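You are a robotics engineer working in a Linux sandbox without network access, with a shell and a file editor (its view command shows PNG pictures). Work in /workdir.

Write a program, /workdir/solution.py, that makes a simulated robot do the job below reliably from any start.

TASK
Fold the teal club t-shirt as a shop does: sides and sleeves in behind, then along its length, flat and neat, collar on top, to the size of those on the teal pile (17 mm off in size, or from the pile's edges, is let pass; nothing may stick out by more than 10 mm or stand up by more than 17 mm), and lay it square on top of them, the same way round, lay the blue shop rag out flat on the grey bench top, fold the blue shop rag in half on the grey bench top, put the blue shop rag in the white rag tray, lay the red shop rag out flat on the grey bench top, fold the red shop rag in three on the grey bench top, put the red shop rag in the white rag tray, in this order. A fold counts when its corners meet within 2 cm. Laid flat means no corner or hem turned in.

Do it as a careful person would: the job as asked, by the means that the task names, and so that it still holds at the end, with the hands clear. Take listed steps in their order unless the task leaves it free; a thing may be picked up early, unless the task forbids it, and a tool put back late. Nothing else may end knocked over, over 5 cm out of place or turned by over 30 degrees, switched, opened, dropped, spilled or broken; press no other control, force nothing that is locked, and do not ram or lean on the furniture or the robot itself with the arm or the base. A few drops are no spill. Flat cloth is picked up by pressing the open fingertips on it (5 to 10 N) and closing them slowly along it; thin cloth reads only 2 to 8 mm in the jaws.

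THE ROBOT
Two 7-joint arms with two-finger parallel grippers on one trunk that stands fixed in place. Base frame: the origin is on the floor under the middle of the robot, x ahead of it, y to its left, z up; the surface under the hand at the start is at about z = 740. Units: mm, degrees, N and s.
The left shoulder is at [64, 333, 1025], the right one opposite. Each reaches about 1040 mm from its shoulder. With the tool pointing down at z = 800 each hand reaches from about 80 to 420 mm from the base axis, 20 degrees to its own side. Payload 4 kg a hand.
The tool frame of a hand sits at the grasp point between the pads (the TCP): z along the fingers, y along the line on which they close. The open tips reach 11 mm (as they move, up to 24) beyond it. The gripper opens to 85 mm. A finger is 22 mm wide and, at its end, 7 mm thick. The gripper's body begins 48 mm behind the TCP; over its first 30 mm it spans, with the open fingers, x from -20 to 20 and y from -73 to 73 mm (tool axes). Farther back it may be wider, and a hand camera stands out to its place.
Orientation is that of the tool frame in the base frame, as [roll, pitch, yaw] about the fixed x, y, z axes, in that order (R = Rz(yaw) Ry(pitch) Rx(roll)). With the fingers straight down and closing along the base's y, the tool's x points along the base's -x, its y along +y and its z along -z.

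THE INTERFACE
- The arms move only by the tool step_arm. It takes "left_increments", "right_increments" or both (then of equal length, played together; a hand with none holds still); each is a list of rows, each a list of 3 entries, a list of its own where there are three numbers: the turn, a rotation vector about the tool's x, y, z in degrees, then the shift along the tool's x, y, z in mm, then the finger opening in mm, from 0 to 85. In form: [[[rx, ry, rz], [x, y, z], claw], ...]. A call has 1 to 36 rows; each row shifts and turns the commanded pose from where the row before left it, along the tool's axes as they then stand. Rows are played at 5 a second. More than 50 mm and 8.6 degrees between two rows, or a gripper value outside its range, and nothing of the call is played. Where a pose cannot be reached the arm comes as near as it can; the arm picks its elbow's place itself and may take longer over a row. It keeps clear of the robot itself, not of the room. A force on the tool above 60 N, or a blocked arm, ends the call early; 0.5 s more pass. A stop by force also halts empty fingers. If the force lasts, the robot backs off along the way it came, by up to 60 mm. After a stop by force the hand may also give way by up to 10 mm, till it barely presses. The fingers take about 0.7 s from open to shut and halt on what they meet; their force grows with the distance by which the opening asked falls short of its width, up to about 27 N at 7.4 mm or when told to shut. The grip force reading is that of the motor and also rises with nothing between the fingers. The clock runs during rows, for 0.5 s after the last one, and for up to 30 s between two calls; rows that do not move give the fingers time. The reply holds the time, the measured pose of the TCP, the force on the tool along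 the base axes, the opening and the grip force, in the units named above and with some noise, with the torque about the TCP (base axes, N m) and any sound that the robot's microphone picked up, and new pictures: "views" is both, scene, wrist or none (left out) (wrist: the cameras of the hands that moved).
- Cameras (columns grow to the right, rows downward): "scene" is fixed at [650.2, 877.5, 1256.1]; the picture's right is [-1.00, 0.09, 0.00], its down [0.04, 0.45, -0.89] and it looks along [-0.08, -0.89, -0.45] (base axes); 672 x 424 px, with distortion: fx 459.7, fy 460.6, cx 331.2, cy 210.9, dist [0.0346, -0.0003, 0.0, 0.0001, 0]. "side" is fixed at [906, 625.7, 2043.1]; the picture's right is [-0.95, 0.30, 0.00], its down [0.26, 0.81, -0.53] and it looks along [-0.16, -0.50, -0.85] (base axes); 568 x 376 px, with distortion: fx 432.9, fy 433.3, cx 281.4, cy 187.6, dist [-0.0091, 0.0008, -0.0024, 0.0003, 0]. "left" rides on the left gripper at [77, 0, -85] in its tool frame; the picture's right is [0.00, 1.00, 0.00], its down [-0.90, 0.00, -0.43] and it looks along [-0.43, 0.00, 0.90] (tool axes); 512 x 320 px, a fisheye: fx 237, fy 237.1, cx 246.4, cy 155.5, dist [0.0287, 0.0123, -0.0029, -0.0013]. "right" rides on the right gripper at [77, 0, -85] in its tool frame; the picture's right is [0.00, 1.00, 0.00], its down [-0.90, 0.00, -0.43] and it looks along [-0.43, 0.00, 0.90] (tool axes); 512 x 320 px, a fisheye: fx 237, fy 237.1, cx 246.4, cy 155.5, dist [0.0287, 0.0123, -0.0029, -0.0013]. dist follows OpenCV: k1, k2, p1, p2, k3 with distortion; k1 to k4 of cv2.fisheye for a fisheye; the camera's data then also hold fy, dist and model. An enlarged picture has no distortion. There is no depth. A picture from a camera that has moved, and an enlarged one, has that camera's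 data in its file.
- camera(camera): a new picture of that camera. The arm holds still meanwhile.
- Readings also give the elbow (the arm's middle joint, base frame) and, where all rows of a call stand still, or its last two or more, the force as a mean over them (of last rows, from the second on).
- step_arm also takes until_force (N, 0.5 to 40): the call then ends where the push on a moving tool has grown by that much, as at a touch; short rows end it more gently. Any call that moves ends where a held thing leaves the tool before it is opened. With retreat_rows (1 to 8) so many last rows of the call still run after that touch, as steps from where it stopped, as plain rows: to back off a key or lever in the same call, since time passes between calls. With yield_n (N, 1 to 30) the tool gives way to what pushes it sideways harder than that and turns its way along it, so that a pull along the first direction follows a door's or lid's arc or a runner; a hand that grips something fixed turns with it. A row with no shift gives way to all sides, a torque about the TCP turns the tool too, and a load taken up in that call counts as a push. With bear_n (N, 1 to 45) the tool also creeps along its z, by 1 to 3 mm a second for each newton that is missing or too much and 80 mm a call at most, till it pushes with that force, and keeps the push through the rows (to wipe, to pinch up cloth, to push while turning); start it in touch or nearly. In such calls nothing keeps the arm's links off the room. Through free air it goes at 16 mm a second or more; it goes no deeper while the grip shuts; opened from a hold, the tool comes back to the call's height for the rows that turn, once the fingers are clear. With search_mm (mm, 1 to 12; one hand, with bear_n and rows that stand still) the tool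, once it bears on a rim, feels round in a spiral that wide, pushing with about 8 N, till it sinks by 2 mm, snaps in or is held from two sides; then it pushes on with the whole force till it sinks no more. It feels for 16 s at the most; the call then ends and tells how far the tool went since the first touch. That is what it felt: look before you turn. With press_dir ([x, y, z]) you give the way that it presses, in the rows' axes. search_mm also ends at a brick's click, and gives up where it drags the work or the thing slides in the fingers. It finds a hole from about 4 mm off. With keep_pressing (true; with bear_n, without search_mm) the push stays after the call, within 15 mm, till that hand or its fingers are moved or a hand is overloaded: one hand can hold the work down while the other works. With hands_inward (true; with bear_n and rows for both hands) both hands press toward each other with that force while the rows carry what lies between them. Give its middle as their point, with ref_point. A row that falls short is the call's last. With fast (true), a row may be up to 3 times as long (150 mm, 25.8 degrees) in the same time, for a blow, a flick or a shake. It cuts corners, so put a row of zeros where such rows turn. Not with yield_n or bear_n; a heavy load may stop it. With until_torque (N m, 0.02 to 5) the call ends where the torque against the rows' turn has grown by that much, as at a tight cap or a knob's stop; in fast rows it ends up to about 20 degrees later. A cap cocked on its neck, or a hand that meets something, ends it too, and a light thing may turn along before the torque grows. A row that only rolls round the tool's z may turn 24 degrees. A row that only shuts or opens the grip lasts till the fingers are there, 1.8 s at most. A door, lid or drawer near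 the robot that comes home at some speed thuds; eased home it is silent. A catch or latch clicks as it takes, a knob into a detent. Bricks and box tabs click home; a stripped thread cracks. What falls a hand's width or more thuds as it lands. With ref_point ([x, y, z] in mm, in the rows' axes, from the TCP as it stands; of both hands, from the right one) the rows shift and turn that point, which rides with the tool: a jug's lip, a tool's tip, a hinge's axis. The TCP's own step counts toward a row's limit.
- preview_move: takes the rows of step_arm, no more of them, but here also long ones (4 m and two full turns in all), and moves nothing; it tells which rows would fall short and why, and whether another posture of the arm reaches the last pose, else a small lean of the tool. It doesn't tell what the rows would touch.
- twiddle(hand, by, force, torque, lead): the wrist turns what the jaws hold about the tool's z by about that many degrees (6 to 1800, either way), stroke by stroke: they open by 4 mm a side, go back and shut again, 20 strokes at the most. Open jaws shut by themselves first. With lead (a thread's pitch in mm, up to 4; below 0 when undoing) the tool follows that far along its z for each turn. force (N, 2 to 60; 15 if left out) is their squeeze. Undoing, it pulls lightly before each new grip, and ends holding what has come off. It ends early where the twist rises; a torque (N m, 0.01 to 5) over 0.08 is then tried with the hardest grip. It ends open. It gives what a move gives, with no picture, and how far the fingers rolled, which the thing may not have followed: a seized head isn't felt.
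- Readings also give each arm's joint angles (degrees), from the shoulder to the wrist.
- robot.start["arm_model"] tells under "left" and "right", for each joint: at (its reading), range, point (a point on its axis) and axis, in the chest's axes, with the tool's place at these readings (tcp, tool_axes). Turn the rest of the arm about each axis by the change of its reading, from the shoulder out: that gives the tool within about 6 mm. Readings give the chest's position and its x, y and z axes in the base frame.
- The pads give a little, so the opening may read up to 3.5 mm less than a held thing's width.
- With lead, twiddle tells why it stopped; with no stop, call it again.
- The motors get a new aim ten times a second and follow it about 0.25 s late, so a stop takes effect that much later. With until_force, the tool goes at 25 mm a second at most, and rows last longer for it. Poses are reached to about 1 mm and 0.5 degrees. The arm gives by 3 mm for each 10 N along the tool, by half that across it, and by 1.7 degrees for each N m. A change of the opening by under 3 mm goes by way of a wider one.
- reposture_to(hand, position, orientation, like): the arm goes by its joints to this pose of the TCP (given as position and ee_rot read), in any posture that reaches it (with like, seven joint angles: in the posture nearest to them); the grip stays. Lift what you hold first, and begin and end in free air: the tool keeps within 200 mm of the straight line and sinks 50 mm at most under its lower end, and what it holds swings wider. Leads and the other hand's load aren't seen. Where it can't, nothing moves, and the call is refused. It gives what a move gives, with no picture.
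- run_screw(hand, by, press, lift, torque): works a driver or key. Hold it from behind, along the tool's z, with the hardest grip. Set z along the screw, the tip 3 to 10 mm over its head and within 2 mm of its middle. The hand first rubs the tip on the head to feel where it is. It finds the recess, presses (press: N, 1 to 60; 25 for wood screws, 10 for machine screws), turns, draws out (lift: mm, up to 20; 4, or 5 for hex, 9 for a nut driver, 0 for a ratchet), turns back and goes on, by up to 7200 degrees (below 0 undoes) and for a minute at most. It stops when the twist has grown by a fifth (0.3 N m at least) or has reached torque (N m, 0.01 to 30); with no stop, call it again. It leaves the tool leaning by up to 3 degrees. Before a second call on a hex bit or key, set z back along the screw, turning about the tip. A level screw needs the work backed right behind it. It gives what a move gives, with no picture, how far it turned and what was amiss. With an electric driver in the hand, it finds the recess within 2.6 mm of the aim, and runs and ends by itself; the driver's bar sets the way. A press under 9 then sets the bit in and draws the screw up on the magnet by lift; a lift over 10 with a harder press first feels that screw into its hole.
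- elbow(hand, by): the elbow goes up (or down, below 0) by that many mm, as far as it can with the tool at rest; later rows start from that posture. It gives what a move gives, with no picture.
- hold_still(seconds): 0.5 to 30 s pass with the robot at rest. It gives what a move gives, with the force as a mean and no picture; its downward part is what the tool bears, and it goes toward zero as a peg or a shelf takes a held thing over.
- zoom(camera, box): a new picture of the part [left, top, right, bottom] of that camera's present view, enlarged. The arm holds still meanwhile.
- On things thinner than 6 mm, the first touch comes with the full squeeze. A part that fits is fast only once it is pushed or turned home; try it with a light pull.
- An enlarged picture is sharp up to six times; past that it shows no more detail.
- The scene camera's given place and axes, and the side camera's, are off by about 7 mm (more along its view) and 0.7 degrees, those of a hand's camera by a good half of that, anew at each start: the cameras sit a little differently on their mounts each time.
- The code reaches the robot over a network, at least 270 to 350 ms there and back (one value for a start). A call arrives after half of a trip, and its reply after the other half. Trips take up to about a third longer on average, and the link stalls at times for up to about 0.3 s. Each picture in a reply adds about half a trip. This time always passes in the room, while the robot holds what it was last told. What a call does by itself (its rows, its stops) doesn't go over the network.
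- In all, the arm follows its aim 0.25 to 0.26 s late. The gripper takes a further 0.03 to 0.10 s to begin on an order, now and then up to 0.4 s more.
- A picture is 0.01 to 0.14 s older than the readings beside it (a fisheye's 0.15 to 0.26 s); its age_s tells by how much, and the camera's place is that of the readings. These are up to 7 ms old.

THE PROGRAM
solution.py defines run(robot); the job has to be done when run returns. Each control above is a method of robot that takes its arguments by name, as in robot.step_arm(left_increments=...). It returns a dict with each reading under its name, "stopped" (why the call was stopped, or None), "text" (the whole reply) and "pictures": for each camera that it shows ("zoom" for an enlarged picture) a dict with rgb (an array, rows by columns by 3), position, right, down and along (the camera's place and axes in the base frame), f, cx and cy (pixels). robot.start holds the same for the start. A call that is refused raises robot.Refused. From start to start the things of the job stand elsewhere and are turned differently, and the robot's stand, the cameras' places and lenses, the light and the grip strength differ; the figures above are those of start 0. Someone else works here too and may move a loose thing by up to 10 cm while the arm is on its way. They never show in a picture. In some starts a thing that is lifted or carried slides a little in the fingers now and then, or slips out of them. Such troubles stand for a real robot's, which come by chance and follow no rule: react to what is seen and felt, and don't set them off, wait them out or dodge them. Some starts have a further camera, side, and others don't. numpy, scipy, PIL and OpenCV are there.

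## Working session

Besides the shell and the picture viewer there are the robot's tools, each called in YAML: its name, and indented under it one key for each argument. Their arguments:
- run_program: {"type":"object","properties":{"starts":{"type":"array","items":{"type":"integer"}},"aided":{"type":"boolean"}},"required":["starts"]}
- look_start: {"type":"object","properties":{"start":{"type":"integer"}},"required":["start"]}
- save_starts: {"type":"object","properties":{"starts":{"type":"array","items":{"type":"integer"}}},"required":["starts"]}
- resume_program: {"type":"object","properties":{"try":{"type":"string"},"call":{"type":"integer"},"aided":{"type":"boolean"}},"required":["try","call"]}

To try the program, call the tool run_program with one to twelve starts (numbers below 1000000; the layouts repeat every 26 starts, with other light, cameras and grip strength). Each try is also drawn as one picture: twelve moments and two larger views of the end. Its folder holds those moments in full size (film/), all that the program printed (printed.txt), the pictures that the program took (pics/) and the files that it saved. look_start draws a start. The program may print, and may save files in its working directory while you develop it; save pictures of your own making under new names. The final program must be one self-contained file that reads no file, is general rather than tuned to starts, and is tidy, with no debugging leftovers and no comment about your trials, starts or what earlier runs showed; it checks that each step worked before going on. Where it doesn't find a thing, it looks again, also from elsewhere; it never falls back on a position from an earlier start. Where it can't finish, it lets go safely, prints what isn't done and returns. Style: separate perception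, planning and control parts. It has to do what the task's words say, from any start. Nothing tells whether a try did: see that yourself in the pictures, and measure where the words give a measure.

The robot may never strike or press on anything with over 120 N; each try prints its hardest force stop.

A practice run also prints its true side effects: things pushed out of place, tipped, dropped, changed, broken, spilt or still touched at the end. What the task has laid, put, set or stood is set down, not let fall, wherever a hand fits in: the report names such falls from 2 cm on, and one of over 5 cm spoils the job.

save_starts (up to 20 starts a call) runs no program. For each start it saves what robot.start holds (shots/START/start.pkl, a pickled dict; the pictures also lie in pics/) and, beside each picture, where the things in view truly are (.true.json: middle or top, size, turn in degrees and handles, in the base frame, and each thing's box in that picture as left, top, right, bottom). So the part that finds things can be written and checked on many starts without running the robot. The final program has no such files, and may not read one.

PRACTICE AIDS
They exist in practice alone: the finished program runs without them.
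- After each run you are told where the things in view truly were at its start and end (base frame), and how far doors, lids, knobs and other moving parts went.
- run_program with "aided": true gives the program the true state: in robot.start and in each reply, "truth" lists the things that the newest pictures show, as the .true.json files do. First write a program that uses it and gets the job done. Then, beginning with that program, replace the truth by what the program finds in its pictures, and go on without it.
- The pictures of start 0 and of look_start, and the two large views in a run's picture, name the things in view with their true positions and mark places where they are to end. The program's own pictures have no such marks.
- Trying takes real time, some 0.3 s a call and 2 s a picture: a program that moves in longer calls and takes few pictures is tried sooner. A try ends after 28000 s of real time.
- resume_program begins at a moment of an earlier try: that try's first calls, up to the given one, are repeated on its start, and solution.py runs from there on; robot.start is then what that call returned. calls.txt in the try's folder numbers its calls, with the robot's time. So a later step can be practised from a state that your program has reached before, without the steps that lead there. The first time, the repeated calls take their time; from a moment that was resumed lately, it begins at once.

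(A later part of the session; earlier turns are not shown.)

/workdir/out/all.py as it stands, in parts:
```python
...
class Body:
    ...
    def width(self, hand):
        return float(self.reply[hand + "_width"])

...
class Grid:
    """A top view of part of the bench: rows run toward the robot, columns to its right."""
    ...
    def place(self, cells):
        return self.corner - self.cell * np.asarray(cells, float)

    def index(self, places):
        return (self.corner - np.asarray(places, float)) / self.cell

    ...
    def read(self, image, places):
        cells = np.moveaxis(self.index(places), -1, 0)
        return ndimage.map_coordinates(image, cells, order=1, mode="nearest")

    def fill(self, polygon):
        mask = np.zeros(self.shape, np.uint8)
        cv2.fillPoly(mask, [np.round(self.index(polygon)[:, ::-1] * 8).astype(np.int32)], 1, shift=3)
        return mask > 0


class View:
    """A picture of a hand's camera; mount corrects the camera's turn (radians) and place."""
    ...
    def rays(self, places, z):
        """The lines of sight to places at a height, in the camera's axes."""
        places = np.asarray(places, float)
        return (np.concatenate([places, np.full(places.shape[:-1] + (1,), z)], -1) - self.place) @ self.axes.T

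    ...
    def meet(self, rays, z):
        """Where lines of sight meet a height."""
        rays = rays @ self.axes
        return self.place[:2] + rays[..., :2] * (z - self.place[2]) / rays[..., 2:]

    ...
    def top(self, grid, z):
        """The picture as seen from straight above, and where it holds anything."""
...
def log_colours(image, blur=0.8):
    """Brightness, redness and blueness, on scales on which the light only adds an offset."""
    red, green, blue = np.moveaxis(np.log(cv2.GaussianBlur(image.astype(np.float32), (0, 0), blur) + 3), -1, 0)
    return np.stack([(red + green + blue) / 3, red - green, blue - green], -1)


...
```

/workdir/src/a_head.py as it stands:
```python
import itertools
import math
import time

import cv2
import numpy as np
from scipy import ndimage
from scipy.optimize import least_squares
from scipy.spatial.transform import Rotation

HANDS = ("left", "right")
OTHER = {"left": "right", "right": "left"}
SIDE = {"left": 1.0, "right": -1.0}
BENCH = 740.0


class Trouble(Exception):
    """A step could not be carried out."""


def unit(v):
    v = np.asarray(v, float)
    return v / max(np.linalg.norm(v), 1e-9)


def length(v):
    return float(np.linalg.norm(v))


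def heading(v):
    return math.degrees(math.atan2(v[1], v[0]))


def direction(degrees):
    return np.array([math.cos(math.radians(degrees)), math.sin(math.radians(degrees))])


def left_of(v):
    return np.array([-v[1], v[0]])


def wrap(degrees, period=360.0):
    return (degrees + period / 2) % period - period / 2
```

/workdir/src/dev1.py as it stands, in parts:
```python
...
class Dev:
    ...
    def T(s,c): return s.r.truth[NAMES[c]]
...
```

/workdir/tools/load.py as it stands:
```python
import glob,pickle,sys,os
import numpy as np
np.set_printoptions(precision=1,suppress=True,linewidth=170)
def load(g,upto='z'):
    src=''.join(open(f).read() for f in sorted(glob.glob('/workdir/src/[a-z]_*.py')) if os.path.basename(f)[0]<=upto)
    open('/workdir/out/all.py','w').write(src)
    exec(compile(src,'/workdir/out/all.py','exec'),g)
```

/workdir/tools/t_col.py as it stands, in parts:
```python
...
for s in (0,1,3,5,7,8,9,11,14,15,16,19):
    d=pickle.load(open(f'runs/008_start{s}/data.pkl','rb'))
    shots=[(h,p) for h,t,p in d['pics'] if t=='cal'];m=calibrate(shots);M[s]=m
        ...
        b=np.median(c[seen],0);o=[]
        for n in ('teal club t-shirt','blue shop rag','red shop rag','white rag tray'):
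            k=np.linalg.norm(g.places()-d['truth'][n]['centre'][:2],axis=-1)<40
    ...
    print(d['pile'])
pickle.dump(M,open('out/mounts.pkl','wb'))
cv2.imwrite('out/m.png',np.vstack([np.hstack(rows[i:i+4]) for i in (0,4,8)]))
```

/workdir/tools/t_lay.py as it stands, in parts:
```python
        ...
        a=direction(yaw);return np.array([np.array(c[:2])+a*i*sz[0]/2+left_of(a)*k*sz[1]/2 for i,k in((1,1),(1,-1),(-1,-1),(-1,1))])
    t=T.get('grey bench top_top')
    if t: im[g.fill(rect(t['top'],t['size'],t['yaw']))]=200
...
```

View /workdir/out/m.png

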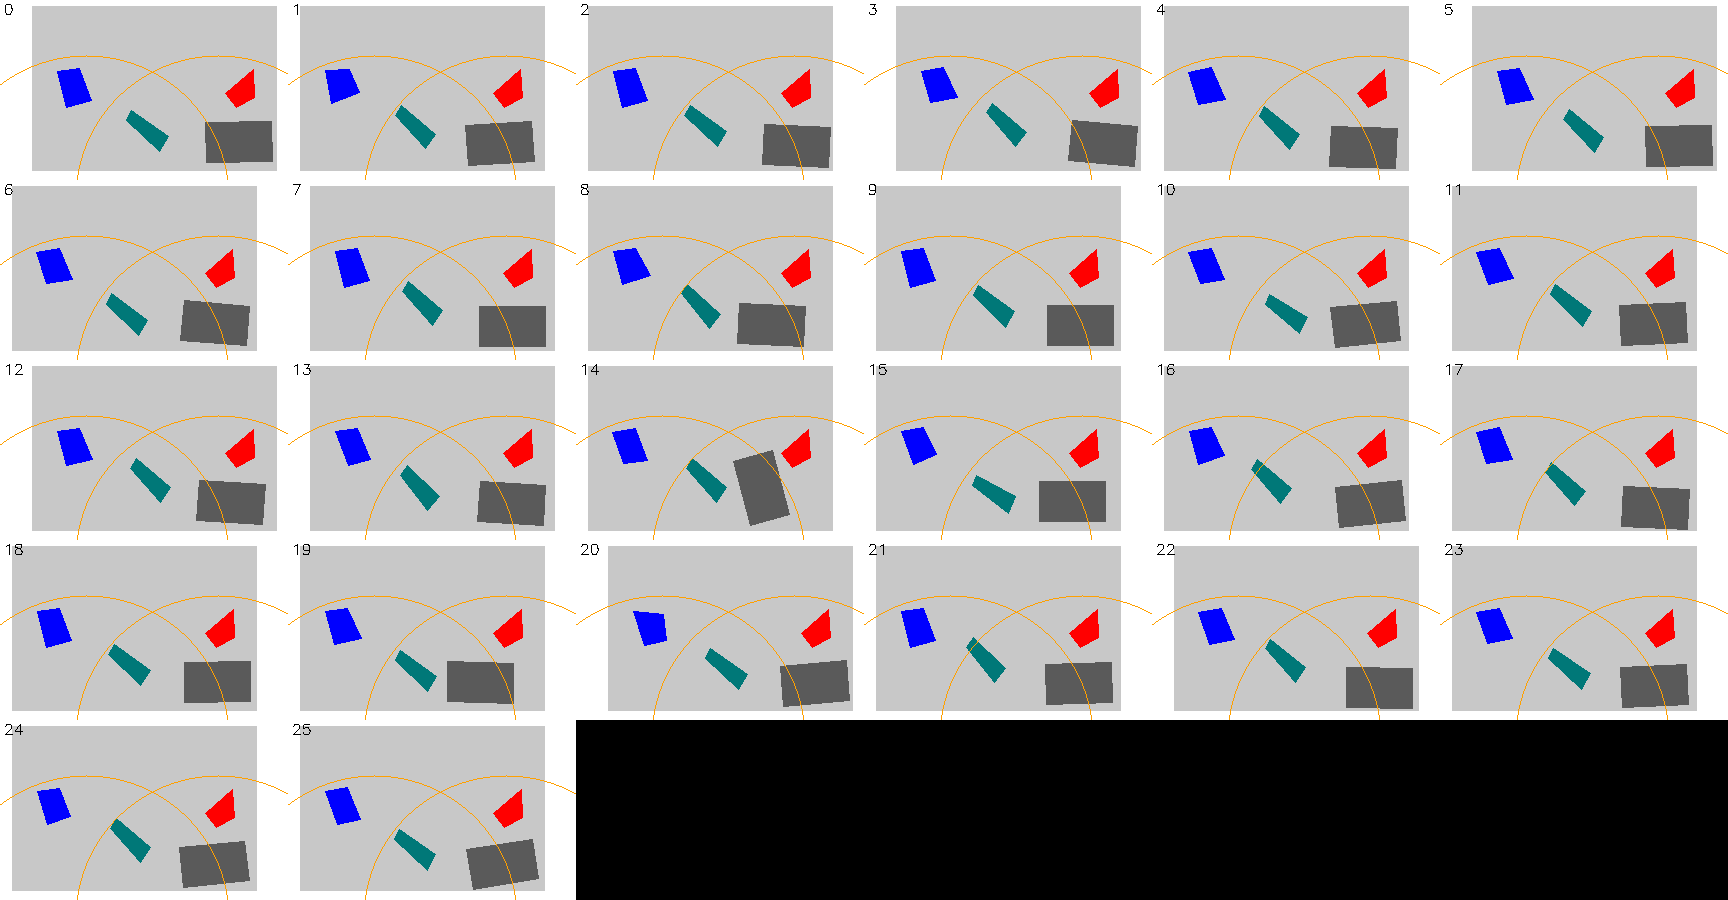

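```bash
cd /workdir; cut -c1-260 runs/007_start5/log.txt | sed -n 5,60p; grep -h "bear_n" runs/006*/log.txt | cut -c1-330 | head -20
```

```text
  #4 zoom {'camera': 'left', 'box': [146, 20, 346, 220]}  real 0.9 t None 2.16 times; it has an f, cx and cy of its own
  #5 step_arm 13  real 4.0 t 12.5 l [404.3, 41.2, 814.1] F[-0.1, 0.5, -0.4] w50.2 g0.1
  #6 step_arm 1  real 10.5 t 14.8 l [404.1, 41.7, 814.9] F[0.6, -0.1, 0.6] w4.9 g19.9
  #7 step_arm 23  real 26.4 t 20.4 l [521.7, 169.7, 785.8] F[0.1, -0.7, 1.7] w4.9 g18.4
  #8 step_arm 8  real 15.3 t 23.1 r [457.3, -118.7, 1092.2] F[-0.7, 0.5, 0.4] w85.0 g0.1
  #9 camera {'camera': 'right'}  real 2.2 t None taken
T first [[520.0, 75.0, 742.0], [464.0, 104.0, 769.0], [502.0, -82.0, 744.0], [575.0, 25.0, 741.0]] [603.0, -44.0, 755.0] 0.27 791.0
  #10 step_arm 7  real 11.4 t 26.1 l [521.9, 168.3, 866.1] F[0.2, 0.8, -0.3] w50.0 g0.0
  #11 step_arm 9  real 2.8 t 28.9 l [400.5, 380.4, 1078.3] F[-0.4, -0.1, -0.8] w50.0 g0.0
  #12 step_arm 15  real 4.3 t 33.3 r [508.1, -66.1, 773.9] F[-0.1, 1.4, -0.4] w45.2 g0.0
  #13 step_arm 12 {'bear_n': 7} real 18.8 t 37.8 r [508.8, -65.9, 766.5] F[-1.2, 0.3, 7.5] w4.3 g27.8
  #14 step_arm 34  real 35.3 t 45.7 r [536.6, -260.8, 781.4] F[-0.5, -0.3, -0.6] w4.1 g27.9
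  #15 step_arm 8  real 11.9 t 48.3 l [458.6, 119.4, 1094.3] F[0.0, -0.1, 0.6] w50.0 g0.1
  #16 camera {'camera': 'left'}  real 2.9 t None taken
T second [[578.0, 209.0, 742.0], [503.0, 38.0, 742.0], [522.0, -274.0, 757.0], [654.0, 100.0, 741.0]] [562.0, -71.0, 742.0] 0.37 784.0
  #17 step_arm 15  real 21.1 t 53.1 l [578.2, 194.1, 772.1] F[1.3, -0.3, 0.0] w45.5 g0.0
  #18 step_arm 12 {'bear_n': 7} real 20.4 t 57.8 l [578.5, 193.3, 766.2] F[-0.6, 0.5, 7.3] w3.4 g23.3
  #19 step_arm 9  real 10.5 t 60.5 l [520.9, 256.7, 1086.3] F[0.5, -0.5, -1.1] w3.3 g22.7 r [522.6, -179.8, 1091.0] F[1.3, 0.6, -1.6] w4.1 g27.8
  #20 step_arm 23 {'until_force': 2} real 13.3 t 63.8 l [518.3, 302.4, 1089.1] F[0.5, -2.3, -0.8] w3.3 g22.8 r [521.5, -222.2, 1090.2] F[0.0, 2.1, -0.2] w4.1 g28.1 stopped in row 11 (right hand): the force on the tool changed by as much as was asked; the comma
span 516.6097597262177
  #21 step_arm 16  real 18.3 t 67.8 l [440.0, 298.1, 804.1] F[0.1, -1.7, 1.0] w3.3 g23.4 r [433.6, -219.7, 792.2] F[-1.0, 0.6, -3.2] w4.1 g27.9 stopped in row 16 (left hand): the force on the tool passed its limit at 60 N (the readings are from after the stop)
  #22 step_arm 7  real 10.3 t 70.2 l [441.2, 297.4, 887.5] F[0.2, 0.1, 0.5] w49.8 g0.1 r [437.2, -219.4, 874.7] F[0.0, 0.2, -0.3] w50.8 g0.0
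  #23 step_arm 13  real 2.8 t 73.7 l [439.7, 3.0, 1219.7] F[0.7, 0.4, -1.2] w49.8 g0.1 r [399.8, -379.0, 1078.8] F[-0.5, 0.2, 0.1] w50.6 g0.1
  #24 camera {'camera': 'left'}  real 1.2 t None taken
T two0 [[424.0, 303.0, 747.0], [561.0, 77.0, 742.0], [402.0, -230.0, 751.0], [697.0, 136.0, 749.0]] [603.0, -103.0, 742.0] 0.63 766.0
  #25 zoom {'camera': 'left', 'box': [126, 14, 343, 143]}  real 0.8 t None 1.94 times; it has an f, cx and cy of its own
pair (2, 3) [array([683.1, 128.1]), array([ 408. , -215.2])]
  #26 step_arm 14  real 3.0 t 79.0 l [683.9, 129.4, 778.7] F[0.4, -0.5, 0.5] w45.2 g0.2 r [406.2, -214.7, 775.7] F[0.4, 0.3, -0.8] w44.9 g0.0
  #27 step_arm 12 {'bear_n': 7} real 41.3 t 88.0 l [683.8, 129.0, 766.4] F[-1.2, 0.7, 7.0] w3.7 g22.9 r [406.7, -214.4, 764.3] F[-1.0, -0.4, 5.6] w5.1 g3.1
  #28 step_arm 12  real 19.7 t 91.3 l [520.3, 251.2, 1154.9] F[0.3, -0.5, -1.3] w3.7 g23.2 r [522.6, -169.2, 1157.3] F[0.4, 0.0, -0.4] w3.4 g27.9
  #29 step_arm 23 {'until_force': 2} real 13.1 t 94.2 l [519.6, 286.1, 1155.8] F[-0.6, -1.5, 0.0] w3.7 g22.6 r [520.6, -205.8, 1158.4] F[-0.2, 1.5, 0.1] w3.4 g27.0 stopped in row 10 (left hand): the force on the tool changed by as much as was asked; the comman
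span 483.9010164657114
  #30 step_arm 20  real 22.9 t 99.3 l [327.3, 282.8, 775.0] F[1.0, -0.8, 0.1] w3.7 g22.8 r [326.5, -205.4, 775.9] F[0.5, 2.1, 0.1] w3.4 g28.2
  #31 step_arm 7  real 7.7 t 101.7 l [329.4, 281.0, 856.3] F[0.6, -0.1, -0.6] w50.4 g0.2 r [329.9, -203.3, 855.3] F[0.4, 0.7, 0.0] w50.8 g0.0
  #32 step_arm 14  real 1.9 t 105.5 l [437.5, 1.3, 1221.7] F[-0.7, 0.0, -0.3] w50.4 g0.1 r [398.4, -381.0, 1080.6] F[-0.1, 0.3, 0.5] w50.8 g0.0
  #33 camera {'camera': 'left'}  real 1.3 t None taken
T two1 [[621.0, 213.0, 742.0], [614.0, -82.0, 742.0], [325.0, -216.0, 757.0], [325.0, 273.0, 758.0]] [394.0, 27.0, 746.0] 0.72 765.0
  #34 zoom {'camera': 'left', 'box': [133, 33, 334, 179]}  real 0.8 t None 2.19 times; it has an f, cx and cy of its own
pair (0, 1) [array([610. , 201.4]), array([601.8, -71.6])]
  #35 step_arm 15  real 3.5 t 111.1 l [609.3, 204.9, 777.8] F[-0.2, -0.2, 0.2] w45.3 g0.0 r [602.8, -71.5, 773.2] F[-0.4, 0.6, 0.6] w45.3 g0.1
  #36 step_arm 12 {'bear_n': 7} real 34.8 t 120.4 l [609.7, 203.7, 765.7] F[-1.6, 0.3, 6.7] w2.9 g27.7 r [603.3, -70.0, 766.4] F[-1.8, 0.5, 7.3] w8.2 g2.5
  #37 step_arm 11  real 13.4 t 123.5 l [518.6, 163.8, 1196.8] F[0.9, -1.2, -0.4] w2.9 g27.7 r [522.4, -85.7, 1196.5] F[-0.3, 0.2, -0.5] w3.3 g23.0
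  #38 step_arm 23 {'until_force': 2} real 8.1 t 126.0 l [518.7, 195.8, 1197.0] F[-0.1, -2.1, -0.1] w2.9 g27.7 r [520.8, -115.0, 1196.1] F[-0.5, 2.2, -0.1] w3.3 g22.8 stopped in row 8 (right hand): the force on the tool changed by as much as was asked; the comm
span 302.8070945136227
  #39 step_arm 22  real 19.7 t 131.3 l [300.2, 192.6, 775.3] F[1.1, -2.2, 0.4] w2.9 g27.6 r [300.8, -112.1, 772.8] F[0.7, 1.5, 0.4] w3.3 g23.0
  #40 step_arm 7  real 8.0 t 133.6 l [300.5, 192.7, 852.5] F[0.4, -0.8, -0.2] w50.2 g0.0 r [299.4, -114.6, 852.5] F[0.7, 0.2, 0.7] w49.7 g0.0
  #41 step_arm 15  real 4.1 t 137.5 l [438.9, 40.0, 1223.5] F[0.9, -0.4, 0.5] w50.2 g0.1 r [404.9, -379.8, 1081.8] F[-0.4, 0.5, 0.3] w49.7 g0.1
  #42 camera {'camera': 'left'}  real 0.9 t None taken
T end [[299.0, 191.0, 757.0], [302.0, -113.0, 757.0], [596.0, -223.0, 744.0], [598.0, 238.0, 748.0]] [683.0, 15.0, 742.0] 0.91 773.0
  #43 zoom {'camera': 'left', 'box': [179, 9, 324, 184]}  real 0.8 t None 2.54 times; it has an f, cx and cy of its own
  #10 step_arm 7 {'bear_n': 7} real 47.0 t 38.5 r [601.2, -69.4, 766.2] F[-2.1, -0.2, 7.7] w5.4 g3.0
  #16 step_arm 7 {'bear_n': 7} real 41.2 t 64.1 l [546.7, 170.6, 766.5] F[-0.5, -0.2, 7.0] w5.5 g5.8
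  #26 step_arm 7 {'bear_n': 7} real 39.9 t 95.5 l [327.0, 239.1, 766.6] F[-1.0, 0.3, 7.6] w4.0 g26.5 r [475.8, 15.2, 767.7] F[-1.2, 0.0, 6.5] w6.7 g7.5
  #11 step_arm 7 {'bear_n': 7} real 19.8 t 46.7 r [589.7, -344.5, 770.7] F[-0.6, -0.3, 6.4] w7.2 g7.4
  #18 step_arm 7 {'bear_n': 7} real 5.3 t 69.1 l [499.0, 139.1, 765.8] F[-0.9, 0.2, 8.2] w2.2 g27.4
  #24 step_arm 7 {'bear_n': 7} real 13.1 t 91.8 r [637.2, 83.0, 765.6] F[-0.6, -0.2, 6.4] w1.1 g27.4
  #34 step_arm 7 {'bear_n': 7} real 19.8 t 121.6 l [487.0, 103.8, 766.3] F[-0.4, 1.4, 8.6] w5.7 g4.8 r [340.1, -87.6, 764.1] F[-0.1, 1.1, 6.3] w2.6 g27.9
  #46 step_arm 7 {'bear_n': 7} real 21.4 t 165.2 l [534.3, -13.7, 767.0] F[0.5, -0.7, 6.8] w5.9 g2.7 r [331.2, -90.3, 766.0] F[0.6, 0.2, 6.6] w6.9 g6.9
  #11 step_arm 14 {'bear_n': 7} real 50.2 t 47.4 r [567.1, 44.3, 767.6] F[-1.0, 0.7, 6.5] w6.0 g3.1
  #17 step_arm 14 {'bear_n': 7} real 24.6 t 67.9 l [557.0, 294.4, 766.4] F[-1.7, 1.0, 7.4] w3.8 g28.0
  #27 step_arm 14 {'bear_n': 7} real 7.1 t 91.0 l [581.8, 201.4, 765.8] F[-1.1, 0.3, 2.8] w33.5 g0.0 r [315.4, -146.8, 763.1] F[-1.0, -0.6, 0.2] w33.4 g0.1 stopped in row 6 (right hand): the held thing left the tool; the commanded pose is now the measured one
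  #13 step_arm 14 {'bear_n': 7} real 19.5 t 45.4 r [549.7, 36.8, 764.2] F[-3.8, -0.7, 8.5] w3.6 g29.9
  #19 step_arm 14 {'bear_n': 7} real 32.7 t 67.4 l [522.4, 229.0, 767.1] F[0.2, -0.4, 6.7] w4.4 g30.0
  #10 step_arm 7 {'bear_n': 7} real 53.8 t 38.0 r [606.7, -27.3, 769.0] F[1.1, 0.6, 7.5] w8.4 g9.5
  #16 step_arm 7 {'bear_n': 7} real 43.9 t 61.3 l [625.7, 107.0, 767.9] F[-1.1, -0.1, 6.3] w6.1 g7.9
  #11 step_arm 7 {'bear_n': 7} real 8.0 t 41.5 l [631.1, 499.6, 766.6] F[0.3, 0.4, 6.8] w7.7 g34.7
  #18 step_arm 7 {'bear_n': 7} real 15.7 t 69.5 r [583.0, 103.2, 766.7] F[-1.4, -0.6, 7.2] w5.1 g6.0
  #24 step_arm 7 {'bear_n': 7} real 8.5 t 87.7 l [559.9, 99.6, 765.6] F[-0.6, -1.6, 7.3] w1.7 g37.0
  #34 step_arm 7 {'bear_n': 7} real 15.3 t 116.9 l [502.1, 105.3, 765.6] F[0.6, 0.7, 7.4] w3.0 g4.8 r [324.9, -69.0, 765.3] F[-0.8, 0.3, 6.9] w1.9 g36.8
  #44 step_arm 7 {'bear_n': 7} real 4.6 t 142.3 l [591.0, 166.9, 765.5] F[-1.8, -0.5, 6.7] w0.2 g28.1 r [494.5, -72.9, 765.6] F[-0.5, -0.6, 7.3] w0.0 g27.6
```

```bash
cd /workdir; cat > src/e_see.py <<'E'


# ======================================================================================
# Perception: things on the bench
# ======================================================================================

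class Box:
    """A rectangle on the bench: its middle, the way its length points, its length and width."""

    def __init__(self, centre, axis, size):
        self.centre, self.axis, self.size = np.array(centre, float), unit(axis), np.array(size, float)

    @classmethod
    def around(cls, points, hint):
        """The least rectangle round the points, with the axis that lies nearest to hint."""
        centre, size, angle = cv2.minAreaRect(np.asarray(points, np.float32))
        quarters = round(wrap(heading(hint) - angle) / 90)
        return cls(centre, direction(angle + 90 * quarters), size[::-1] if quarters % 2 else size)

    def at(self, along, across):
        return self.centre + along * self.axis + across * left_of(self.axis)

    def local(self, places):
        return (np.asarray(places) - self.centre) @ np.array([self.axis, left_of(self.axis)]).T

    def outline(self, margin=0.0):
        half = self.size / 2 + margin
        return np.array([self.at(*(half * signs)) for signs in ((1, 1), (1, -1), (-1, -1), (-1, 1))])

    def distance(self, places):
        return np.linalg.norm(np.maximum(np.abs(self.local(places)) - self.size / 2, 0), axis=-1)


class Sight:
    """Pictures merged into one top view of colours, measured against the bench's colour."""

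    def __init__(self, grid, z):
        self.grid, self.z = grid, z
        self.colours = np.zeros(grid.shape + (3,), np.float32)
        self.merit = np.zeros(grid.shape)

    def add(self, view, bench_colour):
        image, seen = view.top(self.grid, self.z)
        colours = log_colours(image, 1.0 / self.grid.cell + 0.2) - (0, *bench_colour)
        bare = seen & (np.abs(colours[..., 1:]) < 0.05).all(-1)
        colours[..., 0] -= np.median(colours[..., 0][bare]) if bare.any() else 4.7
        height = view.place[2] - self.z
        spread = ((self.grid.places() - view.place[:2]) ** 2).sum(-1)
        merit = seen * view.focal[0] * height / (spread + height ** 2)
        better = merit > self.merit
        self.colours[better], self.merit[better] = colours[better], merit[better]

    def tint(self, name):
        bright, red, blue = np.moveaxis(self.colours, -1, 0)
        return (self.merit > 0) & {
            "teal": (red < -0.22) & (blue < -0.6 * red) & (blue > -0.2),
            "blue": (blue > 0.2) & (red < 0) & (blue > -0.9 * red),
            "red": (red > 0.42) & (blue > -0.2) & (blue < 0.04),
            "pink": (red > 0.22) & (red < 0.7) & (blue > 0) & (bright > -0.2),
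            "bench": (np.abs(red) < 0.045) & (np.abs(blue) < 0.1)}[name]

    def cloths(self, colour, least):
        """The patches of this colour, with their prints, of at least so many square mm; largest first."""
        mask = self.tint(colour)
        if colour == "teal":
            near = ndimage.distance_transform_edt(~mask) * self.grid.cell < 22
            printed = self.tint("pink") | ((self.colours[..., 0] > 0.4) & ndimage.binary_erosion(
                near, iterations=round(22 / self.grid.cell)))
            mask |= near & printed
        mask = ndimage.binary_opening(ndimage.binary_closing(mask))
        labels, count = ndimage.label(mask)
        found = [ndimage.binary_fill_holes(labels == 1 + i) for i, size in enumerate(np.bincount(labels.ravel())[1:])
                 if size * self.grid.cell ** 2 > least / 2]
        return sorted((m for m in found if self.area(m) > least), key=self.area, reverse=True)

    def area(self, mask):
        return mask.sum() * self.grid.cell ** 2

    def cut_off(self, mask):
        """The places at which a patch runs out of what was seen."""
        unseen = ndimage.binary_dilation(self.merit == 0, iterations=3, border_value=1)
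        return self.grid.points(mask & unseen)


def bench_colour(view):
    image, seen = view.top(Grid((250, -400), (750, 400), 4.0), BENCH)
    tints = log_colours(image)[seen][:, 1:]
    usual = np.median(tints, axis=0)
    return np.median(tints[(np.abs(tints - usual) < 0.08).all(-1)], axis=0)


def bench_ends(sight):
    """Where the bench ends to the right and to the left."""
    places = sight.grid.places()
    band = (places[..., 0] > 230) & (places[..., 0] < 760) & (sight.merit > 0)
    band &= ~(sight.tint("teal") | sight.tint("blue") | sight.tint("red") | sight.tint("pink"))
    share = (band & sight.tint("bench")).sum(0) / np.maximum(band.sum(0), 1)
    running = np.cumsum(share - 0.2)
    return places[0, running.argmax(), 1], places[0, running[:running.argmax()].argmin(), 1]


def find_pile(sight, near=None):
    """The top shirt of the pile, its axis pointing to the collar; None if it isn't in view."""
    pink = sight.tint("pink")
    best, found = 0.0, None
    for mask in sight.cloths("teal", 20000):
        points, flower = sight.grid.points(mask), sight.grid.points(mask & pink)
        if sight.area(mask & pink) < 1200:
            continue
        box = Box.around(points, points.mean(0) - flower.mean(0))
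        filled = sight.area(mask) / box.size.prod()
        if filled > best and (near is None or length(box.centre - near) < 160):
            best, found = filled, box
    return found


def find_tray(sight, wall):
    """The tray's rim, in a top view at the rim's height; wall is where that view leaves the bench."""
    grid = sight.grid
    bright, red, _ = np.moveaxis(sight.colours, -1, 0)
    places = grid.places()
    known = (sight.merit > 0) & (places[..., 0] > 200) & (places[..., 1] > wall)
    known &= ~ndimage.binary_dilation(sight.tint("red") | sight.tint("blue") | sight.tint("teal"), iterations=3)
    white = known * (np.clip(red / 0.08, 0, 1) + np.clip(bright / 0.3, 0, 1) - 0.9).astype(np.float32)
    slopes = [known * ndimage.gaussian_filter(bright, 1.5 / grid.cell, order) / grid.cell for order in ((1, 0), (0, 1))]
    stamp = Grid((-210, -210), (210, 210), grid.cell)
    tries = []
    for angle in range(0, 180, 4):
        shape = stamp.fill(Box((0, 0), direction(angle), TRAY_SIZE).outline()).astype(np.float32)
        score = cv2.filter2D(white, -1, shape / shape.sum(), borderType=cv2.BORDER_CONSTANT)
        tries.append((score.max(), *grid.place(np.unravel_index(score.argmax(), score.shape)), angle))
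    score, *rough = max(tries)
    if score < 0.1:
        return None

    def edge(guess):
        box = Box(guess[:2], direction(guess[2]), TRAY_SIZE)
        corners, total = box.outline(), 0.0
        for a, b in zip(corners, np.roll(corners, 1, 0)):
            along, out = np.linspace(a, b, 40), unit((a + b) / 2 - box.centre)
            total += np.clip(out[0] * grid.read(slopes[0], along) + out[1] * grid.read(slopes[1], along),
                             -0.02, 0.05).mean()
        return total

    for steps in ((4, 4, 1.5), (1, 1, 0.4)):
        rough = max((rough + np.multiply(k, steps) for k in itertools.product(range(-3, 4), repeat=3)), key=edge)
    return Box(rough[:2], direction(rough[2]), TRAY_SIZE)
E
python3 - <<'E'
s=open('/workdir/src/a_head.py').read()
s=s.replace('BENCH = 740.0\n','BENCH = 740.0\nTRAY_SIZE = (330.0, 200.0)\nTRAY_RIM = BENCH + 28\nPILE_TOP = BENCH + 40\n')
open('/workdir/src/a_head.py','w').write(s)
E
cat > tools/t_things.py <<'E'
from load import *
load(globals())
M=pickle.load(open('out/mounts.pkl','rb'));ims=[]
def show(s):
    c=s.colours;g=c[...,0]-(c[...,1]+c[...,2])/3+4.7
    return (np.clip(np.exp(np.stack([g+c[...,2],g,g+c[...,1]],-1))-3,0,255)*(s.merit>0)[...,None]).astype(np.uint8)
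def poly(im,g,P,col=(0,255,255)): cv2.polylines(im,[(g.index(P)[:,::-1]*8).astype(np.int32)],True,col,1,cv2.LINE_AA,3)
for s in M:
    d=pickle.load(open(f'runs/008_start{s}/data.pkl','rb'));m=M[s];T=d['truth']
    V=[(h,View(p,m[h])) for h,t,p in d['pics']]
    col={'left':bench_colour(V[1][1]),'right':bench_colour(V[10][1])}
    def sight(idx,g,z):
        S=Sight(g,z)
        for i in idx: S.add(V[i][1],col[V[i][0]])
        return S
    t0=time.time()
    G=Grid((180,-760),(1000,860),3.);S=sight((0,1,2,8,9,10),G,BENCH);ends=bench_ends(S)
    im=show(S)
    for y in ends: poly(im,G,np.array([[200,y],[1000,y]]))
    v=V[8][1];S2=sight((8,),Grid((150,-760),(800,400),3.),TRAY_RIM);wall=v.meet(v.rays([400,ends[0]],BENCH),TRAY_RIM)[1]
    tray=find_tray(S2,wall);poly(im,G,tray.outline())
    p0=find_pile(sight((0,1),G,PILE_TOP));poly(im,G,p0.outline())
    t=d['pile'][0];p=find_pile(sight((6,),Grid.around(p0.centre,200,1.),PILE_TOP))
    tt=T['white rag tray']
    print(s,'%.1f'%(time.time()-t0),np.array(ends)-T['grey bench top_top']['top'][1],'tray',tray.centre-tt['centre'][:2],'%.1f'%wrap(heading(tray.axis)-tt['yaw'],180),'pile',t['centre'],t['yaw'],*[(q.local(t['centre'][:2]),round(wrap(heading(q.axis)-t['yaw']-90),1),q.size) for q in (p0,p)])
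    for c in ('teal','blue','red'):
        for k in S.cloths(c,3000): im[k&~ndimage.binary_erosion(k)]=(255,255,255)
    ims.append(im)
cv2.imwrite('out/m.png',np.vstack([np.hstack(ims[i:i+3]) for i in range(0,12,3)]))
E
python3 tools/t_things.py
```

```text
0 0.6 [-618.  576.] tray [0. 2.] -0.1 pile [369.0, 433.0, 771.0] -77.0 (array([-5.3, -1.5]), -0.7, array([217.1, 178.8])) (array([-2.4, -0.6]), -0.5, array([217.3, 179. ]))Traceback (most recent call last):
  File "/workdir/tools/t_things.py", line 25, in <module>
    print(s,'%.1f'%(time.time()-t0),np.array(ends)-T['grey bench top_top']['top'][1],'tray',tray.centre-tt['centre'][:2],'%.1f'%wrap(heading(tray.axis)-tt['yaw'],180),'pile',t['centre'],t['yaw'],*[(q.local(t['centre'][:2]),round(wrap(heading(q.axis)-t['yaw']-90),1),q.size) for q in (p0,p)])
                                                                                                                                                                                                      ^^^^^^^
AttributeError: 'NoneType' object has no attribute 'local'
```

View /workdir/out/m.png

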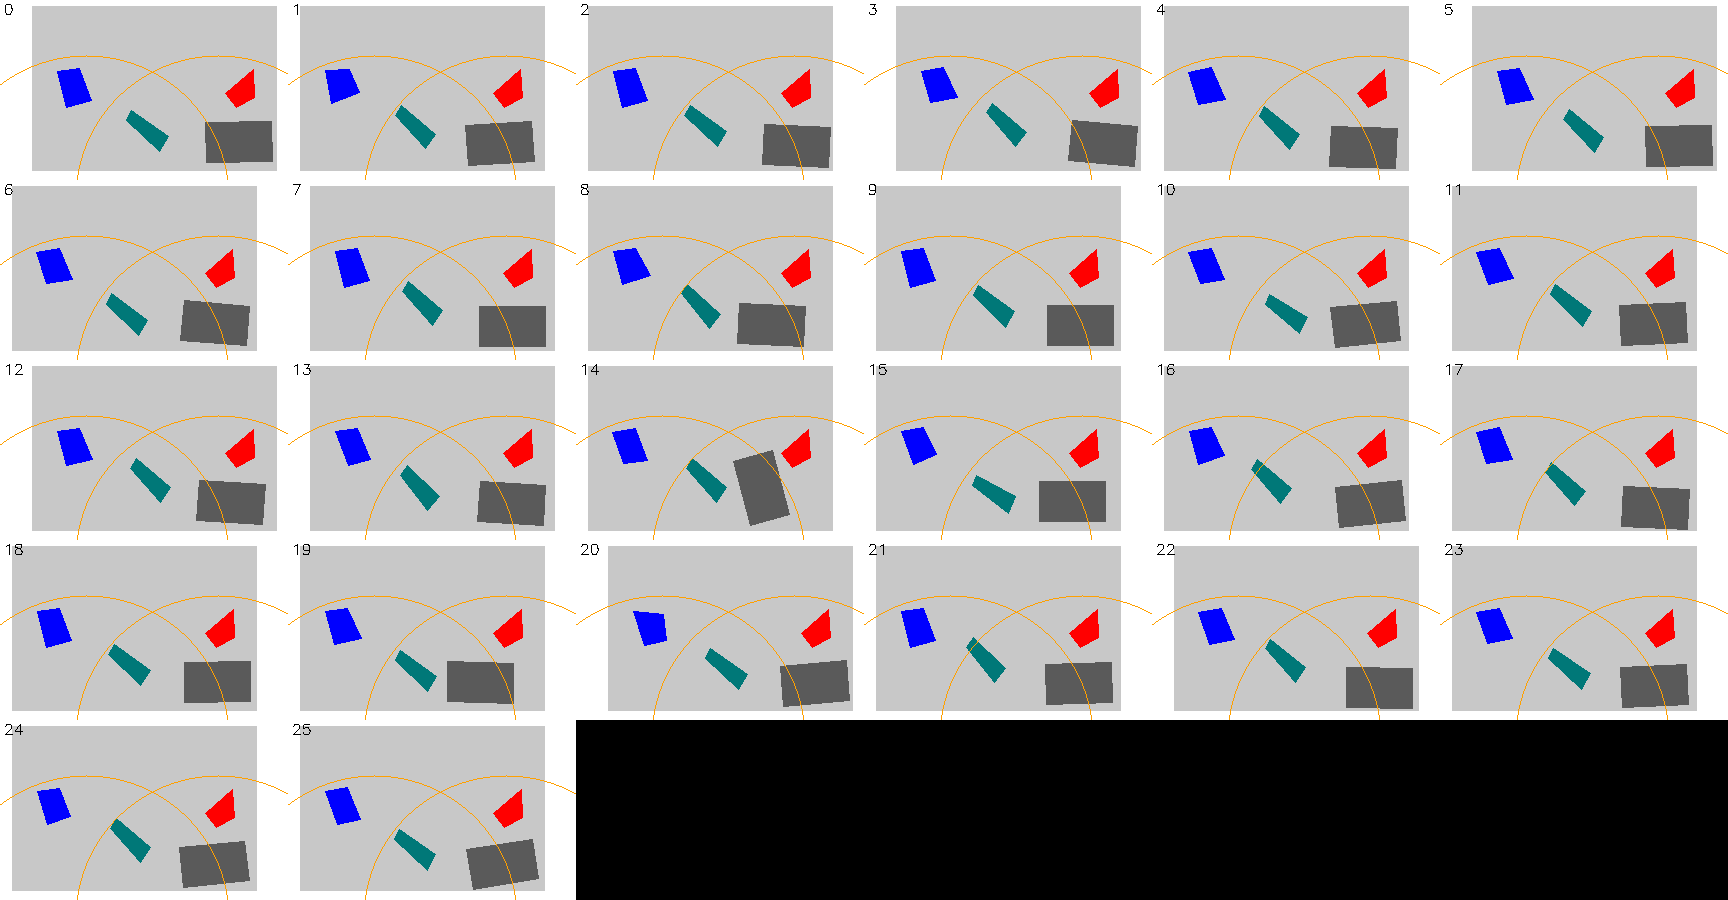

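```bash
cd /workdir; cat > tools/t_pink.py <<'E'
from load import *
load(globals())
np.set_printoptions(precision=2)
M=pickle.load(open('out/mounts.pkl','rb'))
for s in M:
    d=pickle.load(open(f'runs/008_start{s}/data.pkl','rb'));m=M[s];t=d['pile'][0]
    V=[(h,View(p,m[h])) for h,_,p in d['pics']];col=bench_colour(V[1][1]);o=[]
    for i in (0,6):
        S=Sight(Grid.around(t['centre'][:2],200,1.),PILE_TOP);S.add(V[i][1],col)
        k=(np.linalg.norm(S.grid.places()-t['centre'][:2],axis=-1)<100)&(S.colours[...,1]>0.25)
        o+=[np.percentile(S.colours[k],(5,50,95),axis=0).T.ravel()]
    print(s,*o,np.percentile(S.colours[S.tint('teal')][:,2],(1,50,99)))
E
python3 tools/t_pink.py
```

```text
0 [0.25 0.41 0.46 0.27 0.36 0.39 0.05 0.07 0.08] [0.21 0.42 0.49 0.28 0.44 0.47 0.05 0.07 0.08] [-0.02  0.01  0.03]
1 [0.22 0.35 0.39 0.26 0.33 0.36 0.08 0.1  0.11] [0.21 0.37 0.42 0.27 0.33 0.37 0.08 0.1  0.11] [0.02 0.04 0.14]
3 [0.2  0.36 0.41 0.26 0.37 0.41 0.07 0.09 0.1 ] [0.17 0.35 0.41 0.27 0.41 0.43 0.07 0.09 0.1 ] [0.   0.04 0.07]
5 [0.26 0.41 0.44 0.26 0.35 0.37 0.09 0.11 0.12] [0.2  0.39 0.45 0.28 0.41 0.44 0.08 0.11 0.12] [0.01 0.04 0.05]
7 [0.31 0.45 0.53 0.26 0.32 0.4  0.09 0.11 0.12] [0.27 0.46 0.55 0.27 0.34 0.43 0.09 0.11 0.12] [0.02 0.04 0.05]
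8 [0.23 0.39 0.44 0.27 0.38 0.41 0.09 0.11 0.12] [0.19 0.37 0.43 0.28 0.41 0.43 0.09 0.11 0.12] [0.01 0.04 0.1 ]
9 [0.25 0.33 0.36 0.25 0.26 0.28 0.09 0.1  0.11] [0.19 0.31 0.36 0.25 0.28 0.32 0.09 0.1  0.11] [0.02 0.04 0.05]
11 [0.07 0.25 0.3  0.27 0.39 0.46 0.08 0.1  0.11] [0.07 0.27 0.34 0.28 0.44 0.49 0.08 0.1  0.11] [0.01 0.04 0.05]
14 [0.28 0.4  0.45 0.26 0.31 0.36 0.1  0.11 0.12] [0.23 0.42 0.48 0.27 0.38 0.44 0.09 0.11 0.12] [0.02 0.05 0.06]
15 [0.22 0.33 0.36 0.25 0.28 0.31 0.08 0.1  0.11] [0.18 0.33 0.38 0.26 0.29 0.34 0.08 0.1  0.11] [0.   0.03 0.09]
16 [0.14 0.36 0.56 0.26 0.38 0.48 0.09 0.11 0.12] [0.14 0.38 0.59 0.27 0.42 0.49 0.09 0.11 0.12] [0.02 0.04 0.09]
19 [0.11 0.27 0.31 0.27 0.36 0.4  0.08 0.1  0.12] [0.07 0.27 0.32 0.27 0.39 0.43 0.08 0.11 0.11] [0.02 0.04 0.05]
```

```bash
cd /workdir; sed -i 's/"pink": (red > 0.22) \& (red < 0.7) \& (blue > 0) \& (bright > -0.2)/"pink": (red > 0.13) \& (red < 0.65) \& (blue > 0.035) \& (blue < 0.2)/' src/e_see.py
sed -i 's/for q in (p0,p)\])/for q in (p0,p) if q])/' tools/t_things.py; python3 tools/t_things.py
```

```text
0 0.6 [-618.  576.] tray [0. 2.] -0.1 pile [369.0, 433.0, 771.0] -77.0 (array([-5.3, -1.5]), -0.7, array([217.1, 178.8])) (array([-2.4, -0.6]), -0.5, array([217.3, 179. ]))
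1 0.6 [-625.  620.] tray [-1.  0.] -0.1 pile [505.0, 532.0, 771.0] -82.0 (array([1.3, 0. ]), -0.2, array([210.1, 178.5])) (array([-1.4, -0.4]), -0.6, array([217.4, 179.1]))
3 0.6 [-621.  618.] tray [-1.  2.] -0.3 pile [452.0, 399.0, 771.0] -98.0 (array([-2.2, -2.1]), -0.4, array([213.9, 180.1])) (array([-3.2,  0.1]), -0.6, array([216.8, 179.1]))
5 0.6 [-621.  618.] tray [0. 3.] -0.5 pile [407.0, 396.0, 771.0] -95.0 (array([-5.5, -3.4]), -0.2, array([212.7, 180.6])) (array([-4. , -0.1]), -0.0, array([216.2, 179.1]))
7 0.6 [-623.  622.] tray [0. 2.] 0.1 pile [379.0, 468.0, 771.0] -62.0 (array([-5.4, -0.7]), -0.2, array([215.7, 179.3])) (array([-3. , -0.5]), -0.2, array([217.1, 179.4]))
8 0.6 [-622.  620.] tray [-1.  2.] 0.3 pile [465.0, 477.0, 771.0] -90.0 (array([2., 1.]), 0.0, array([204., 174.])) (array([1.5, 0.7]), -0.5, array([208.1, 178.5]))
9 0.6 [-616.  623.] tray [-2.  2.] -0.1 pile [390.0, 484.0, 771.0] -85.0 (array([-6.2, -1.8]), -0.0, array([215.4, 178.7])) (array([-3.8, -0.7]), -0.0, array([217.5, 179.4]))
11 0.6 [-622.  620.] tray [-1.  1.] 0.1 pile [406.0, 486.0, 771.0] -119.0 (array([-4.2, -0.6]), -0.4, array([215.7, 179.6])) (array([-2.9,  0.6]), -0.3, array([216.4, 179.1]))
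14 0.6 [-619.  623.] tray [0. 1.] -0.1 pile [421.0, 488.0, 771.0] -90.0 (array([-3. , -1.5]), 0.0, array([216., 177.])) (array([-2.4, -1.6]), 0.4, array([217.9, 178.8]))
15 0.6 [-619.  617.] tray [-1.  2.] 0.1 pile [498.0, 536.0, 771.0] -94.0 (array([-0.1,  1. ]), -0.1, array([212. , 177.8])) (array([-1.8,  0.7]), -0.5, array([216.1, 179. ]))
16 0.6 [-847.  623.] tray [0. 2.] -0.4 pile [464.0, 480.0, 771.0] -77.0 (array([-1.2, -0.2]), -0.2, array([214.4, 178.4])) (array([-2.5,  0.4]), -0.0, array([218.3, 179.1]))
19 0.6 [-622.  617.] tray [0. 0.] 0.1 pile [406.0, 483.0, 771.0] -107.0 (array([-3.8, -0. ]), 0.7, array([214.8, 178.8])) (array([-3.2,  1. ]), 0.4, array([216.9, 178.7]))
```

View /workdir/out/m.png

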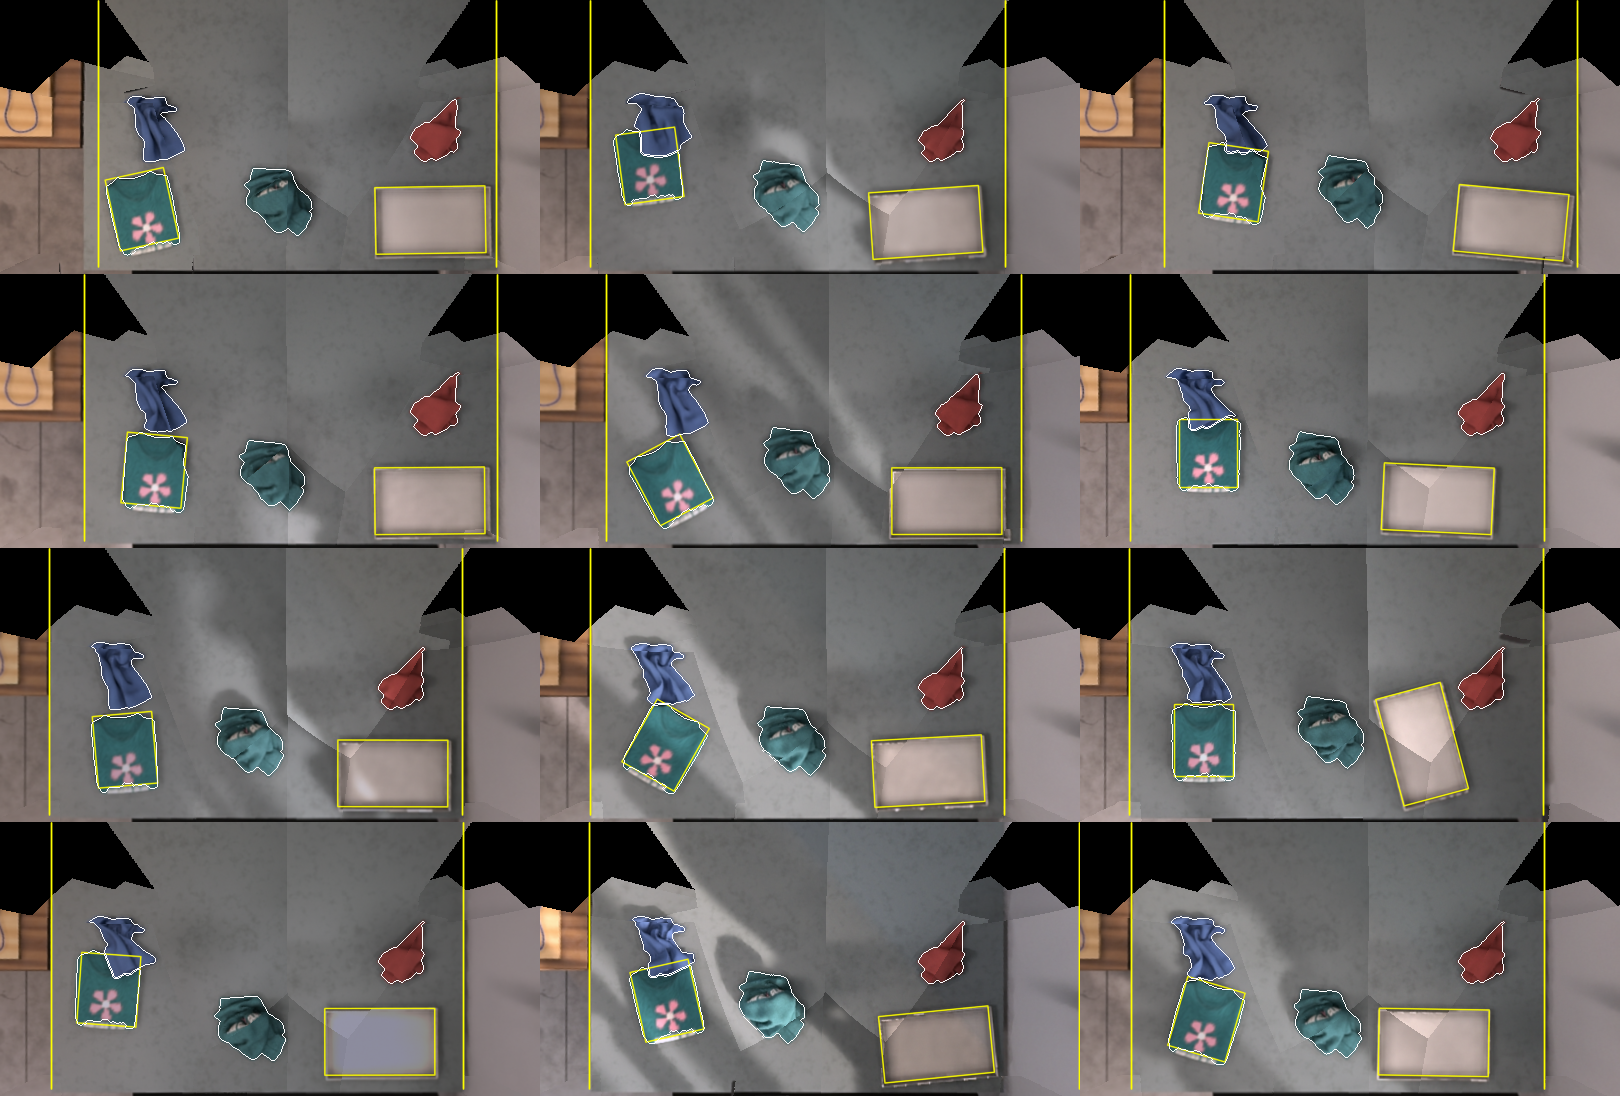

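```bash
cd /workdir; python3 - <<'E'
s=open('src/e_see.py').read()
i=s.index('def bench_ends');k=s.index('def find_pile')
s=s[:i]+'''def bench_end(sight, side):
    """The first edge, going out to one side, that runs straight along the whole bench."""
    grid = sight.grid
    places = grid.places()
    things = sight.tint("teal") | sight.tint("blue") | sight.tint("red") | (sight.merit == 0)
    band = (places[..., 0] > 220) & ~ndimage.binary_dilation(things, iterations=6)
    steps = ndimage.gaussian_filter(sight.colours, (2, 1, 0), (0, 1, 0)) * (1, 4, 4)
    columns = np.flatnonzero((band.sum(0) * grid.cell > 150) & (side * places[0, :, 1] > 400))[::-side]
    strength = np.array([length(np.median(steps[band[:, c], c], axis=0)) for c in columns])
    first = np.flatnonzero(strength > 0.35 * strength.max())[0]
    return places[0, columns[first + strength[first:first + 3].argmax()], 1]


'''+s[k:]
open('src/e_see.py','w').write(s)
s=open('tools/t_things.py').read()
s=s.replace("ends=bench_ends(S)","ends=[bench_end(sight((8,),G,BENCH),-1),bench_end(sight((0,),G,BENCH),1)]")
open('tools/t_things.py','w').write(s)
E
python3 tools/t_things.py | cut -c1-50
```

```text
0 0.7 [-618.  621.] tray [0. 2.] -0.1 pile [369.0,
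1 0.7 [-619.  620.] tray [-1.  0.] -0.1 pile [505.
3 0.7 [-618.  618.] tray [-1.  2.] -0.3 pile [452.
5 0.7 [-618.  621.] tray [0. 3.] -0.5 pile [407.0,
7 0.7 [-620.  619.] tray [0. 2.] 0.1 pile [379.0, 
8 0.6 [-619.  620.] tray [-1.  2.] 0.3 pile [465.0
9 0.6 [-619.  620.] tray [-2.  2.] -0.1 pile [390.
11 0.6 [-619.  617.] tray [-1.  1.] 0.1 pile [406.
14 0.6 [-619.  620.] tray [0. 1.] -0.1 pile [421.0
15 0.7 [-619.  620.] tray [-1.  2.] 0.1 pile [498.
16 0.7 [-619.  620.] tray [0. 2.] -0.4 pile [464.0
19 0.7 [-619.  617.] tray [0. 0.] 0.1 pile [406.0,
```

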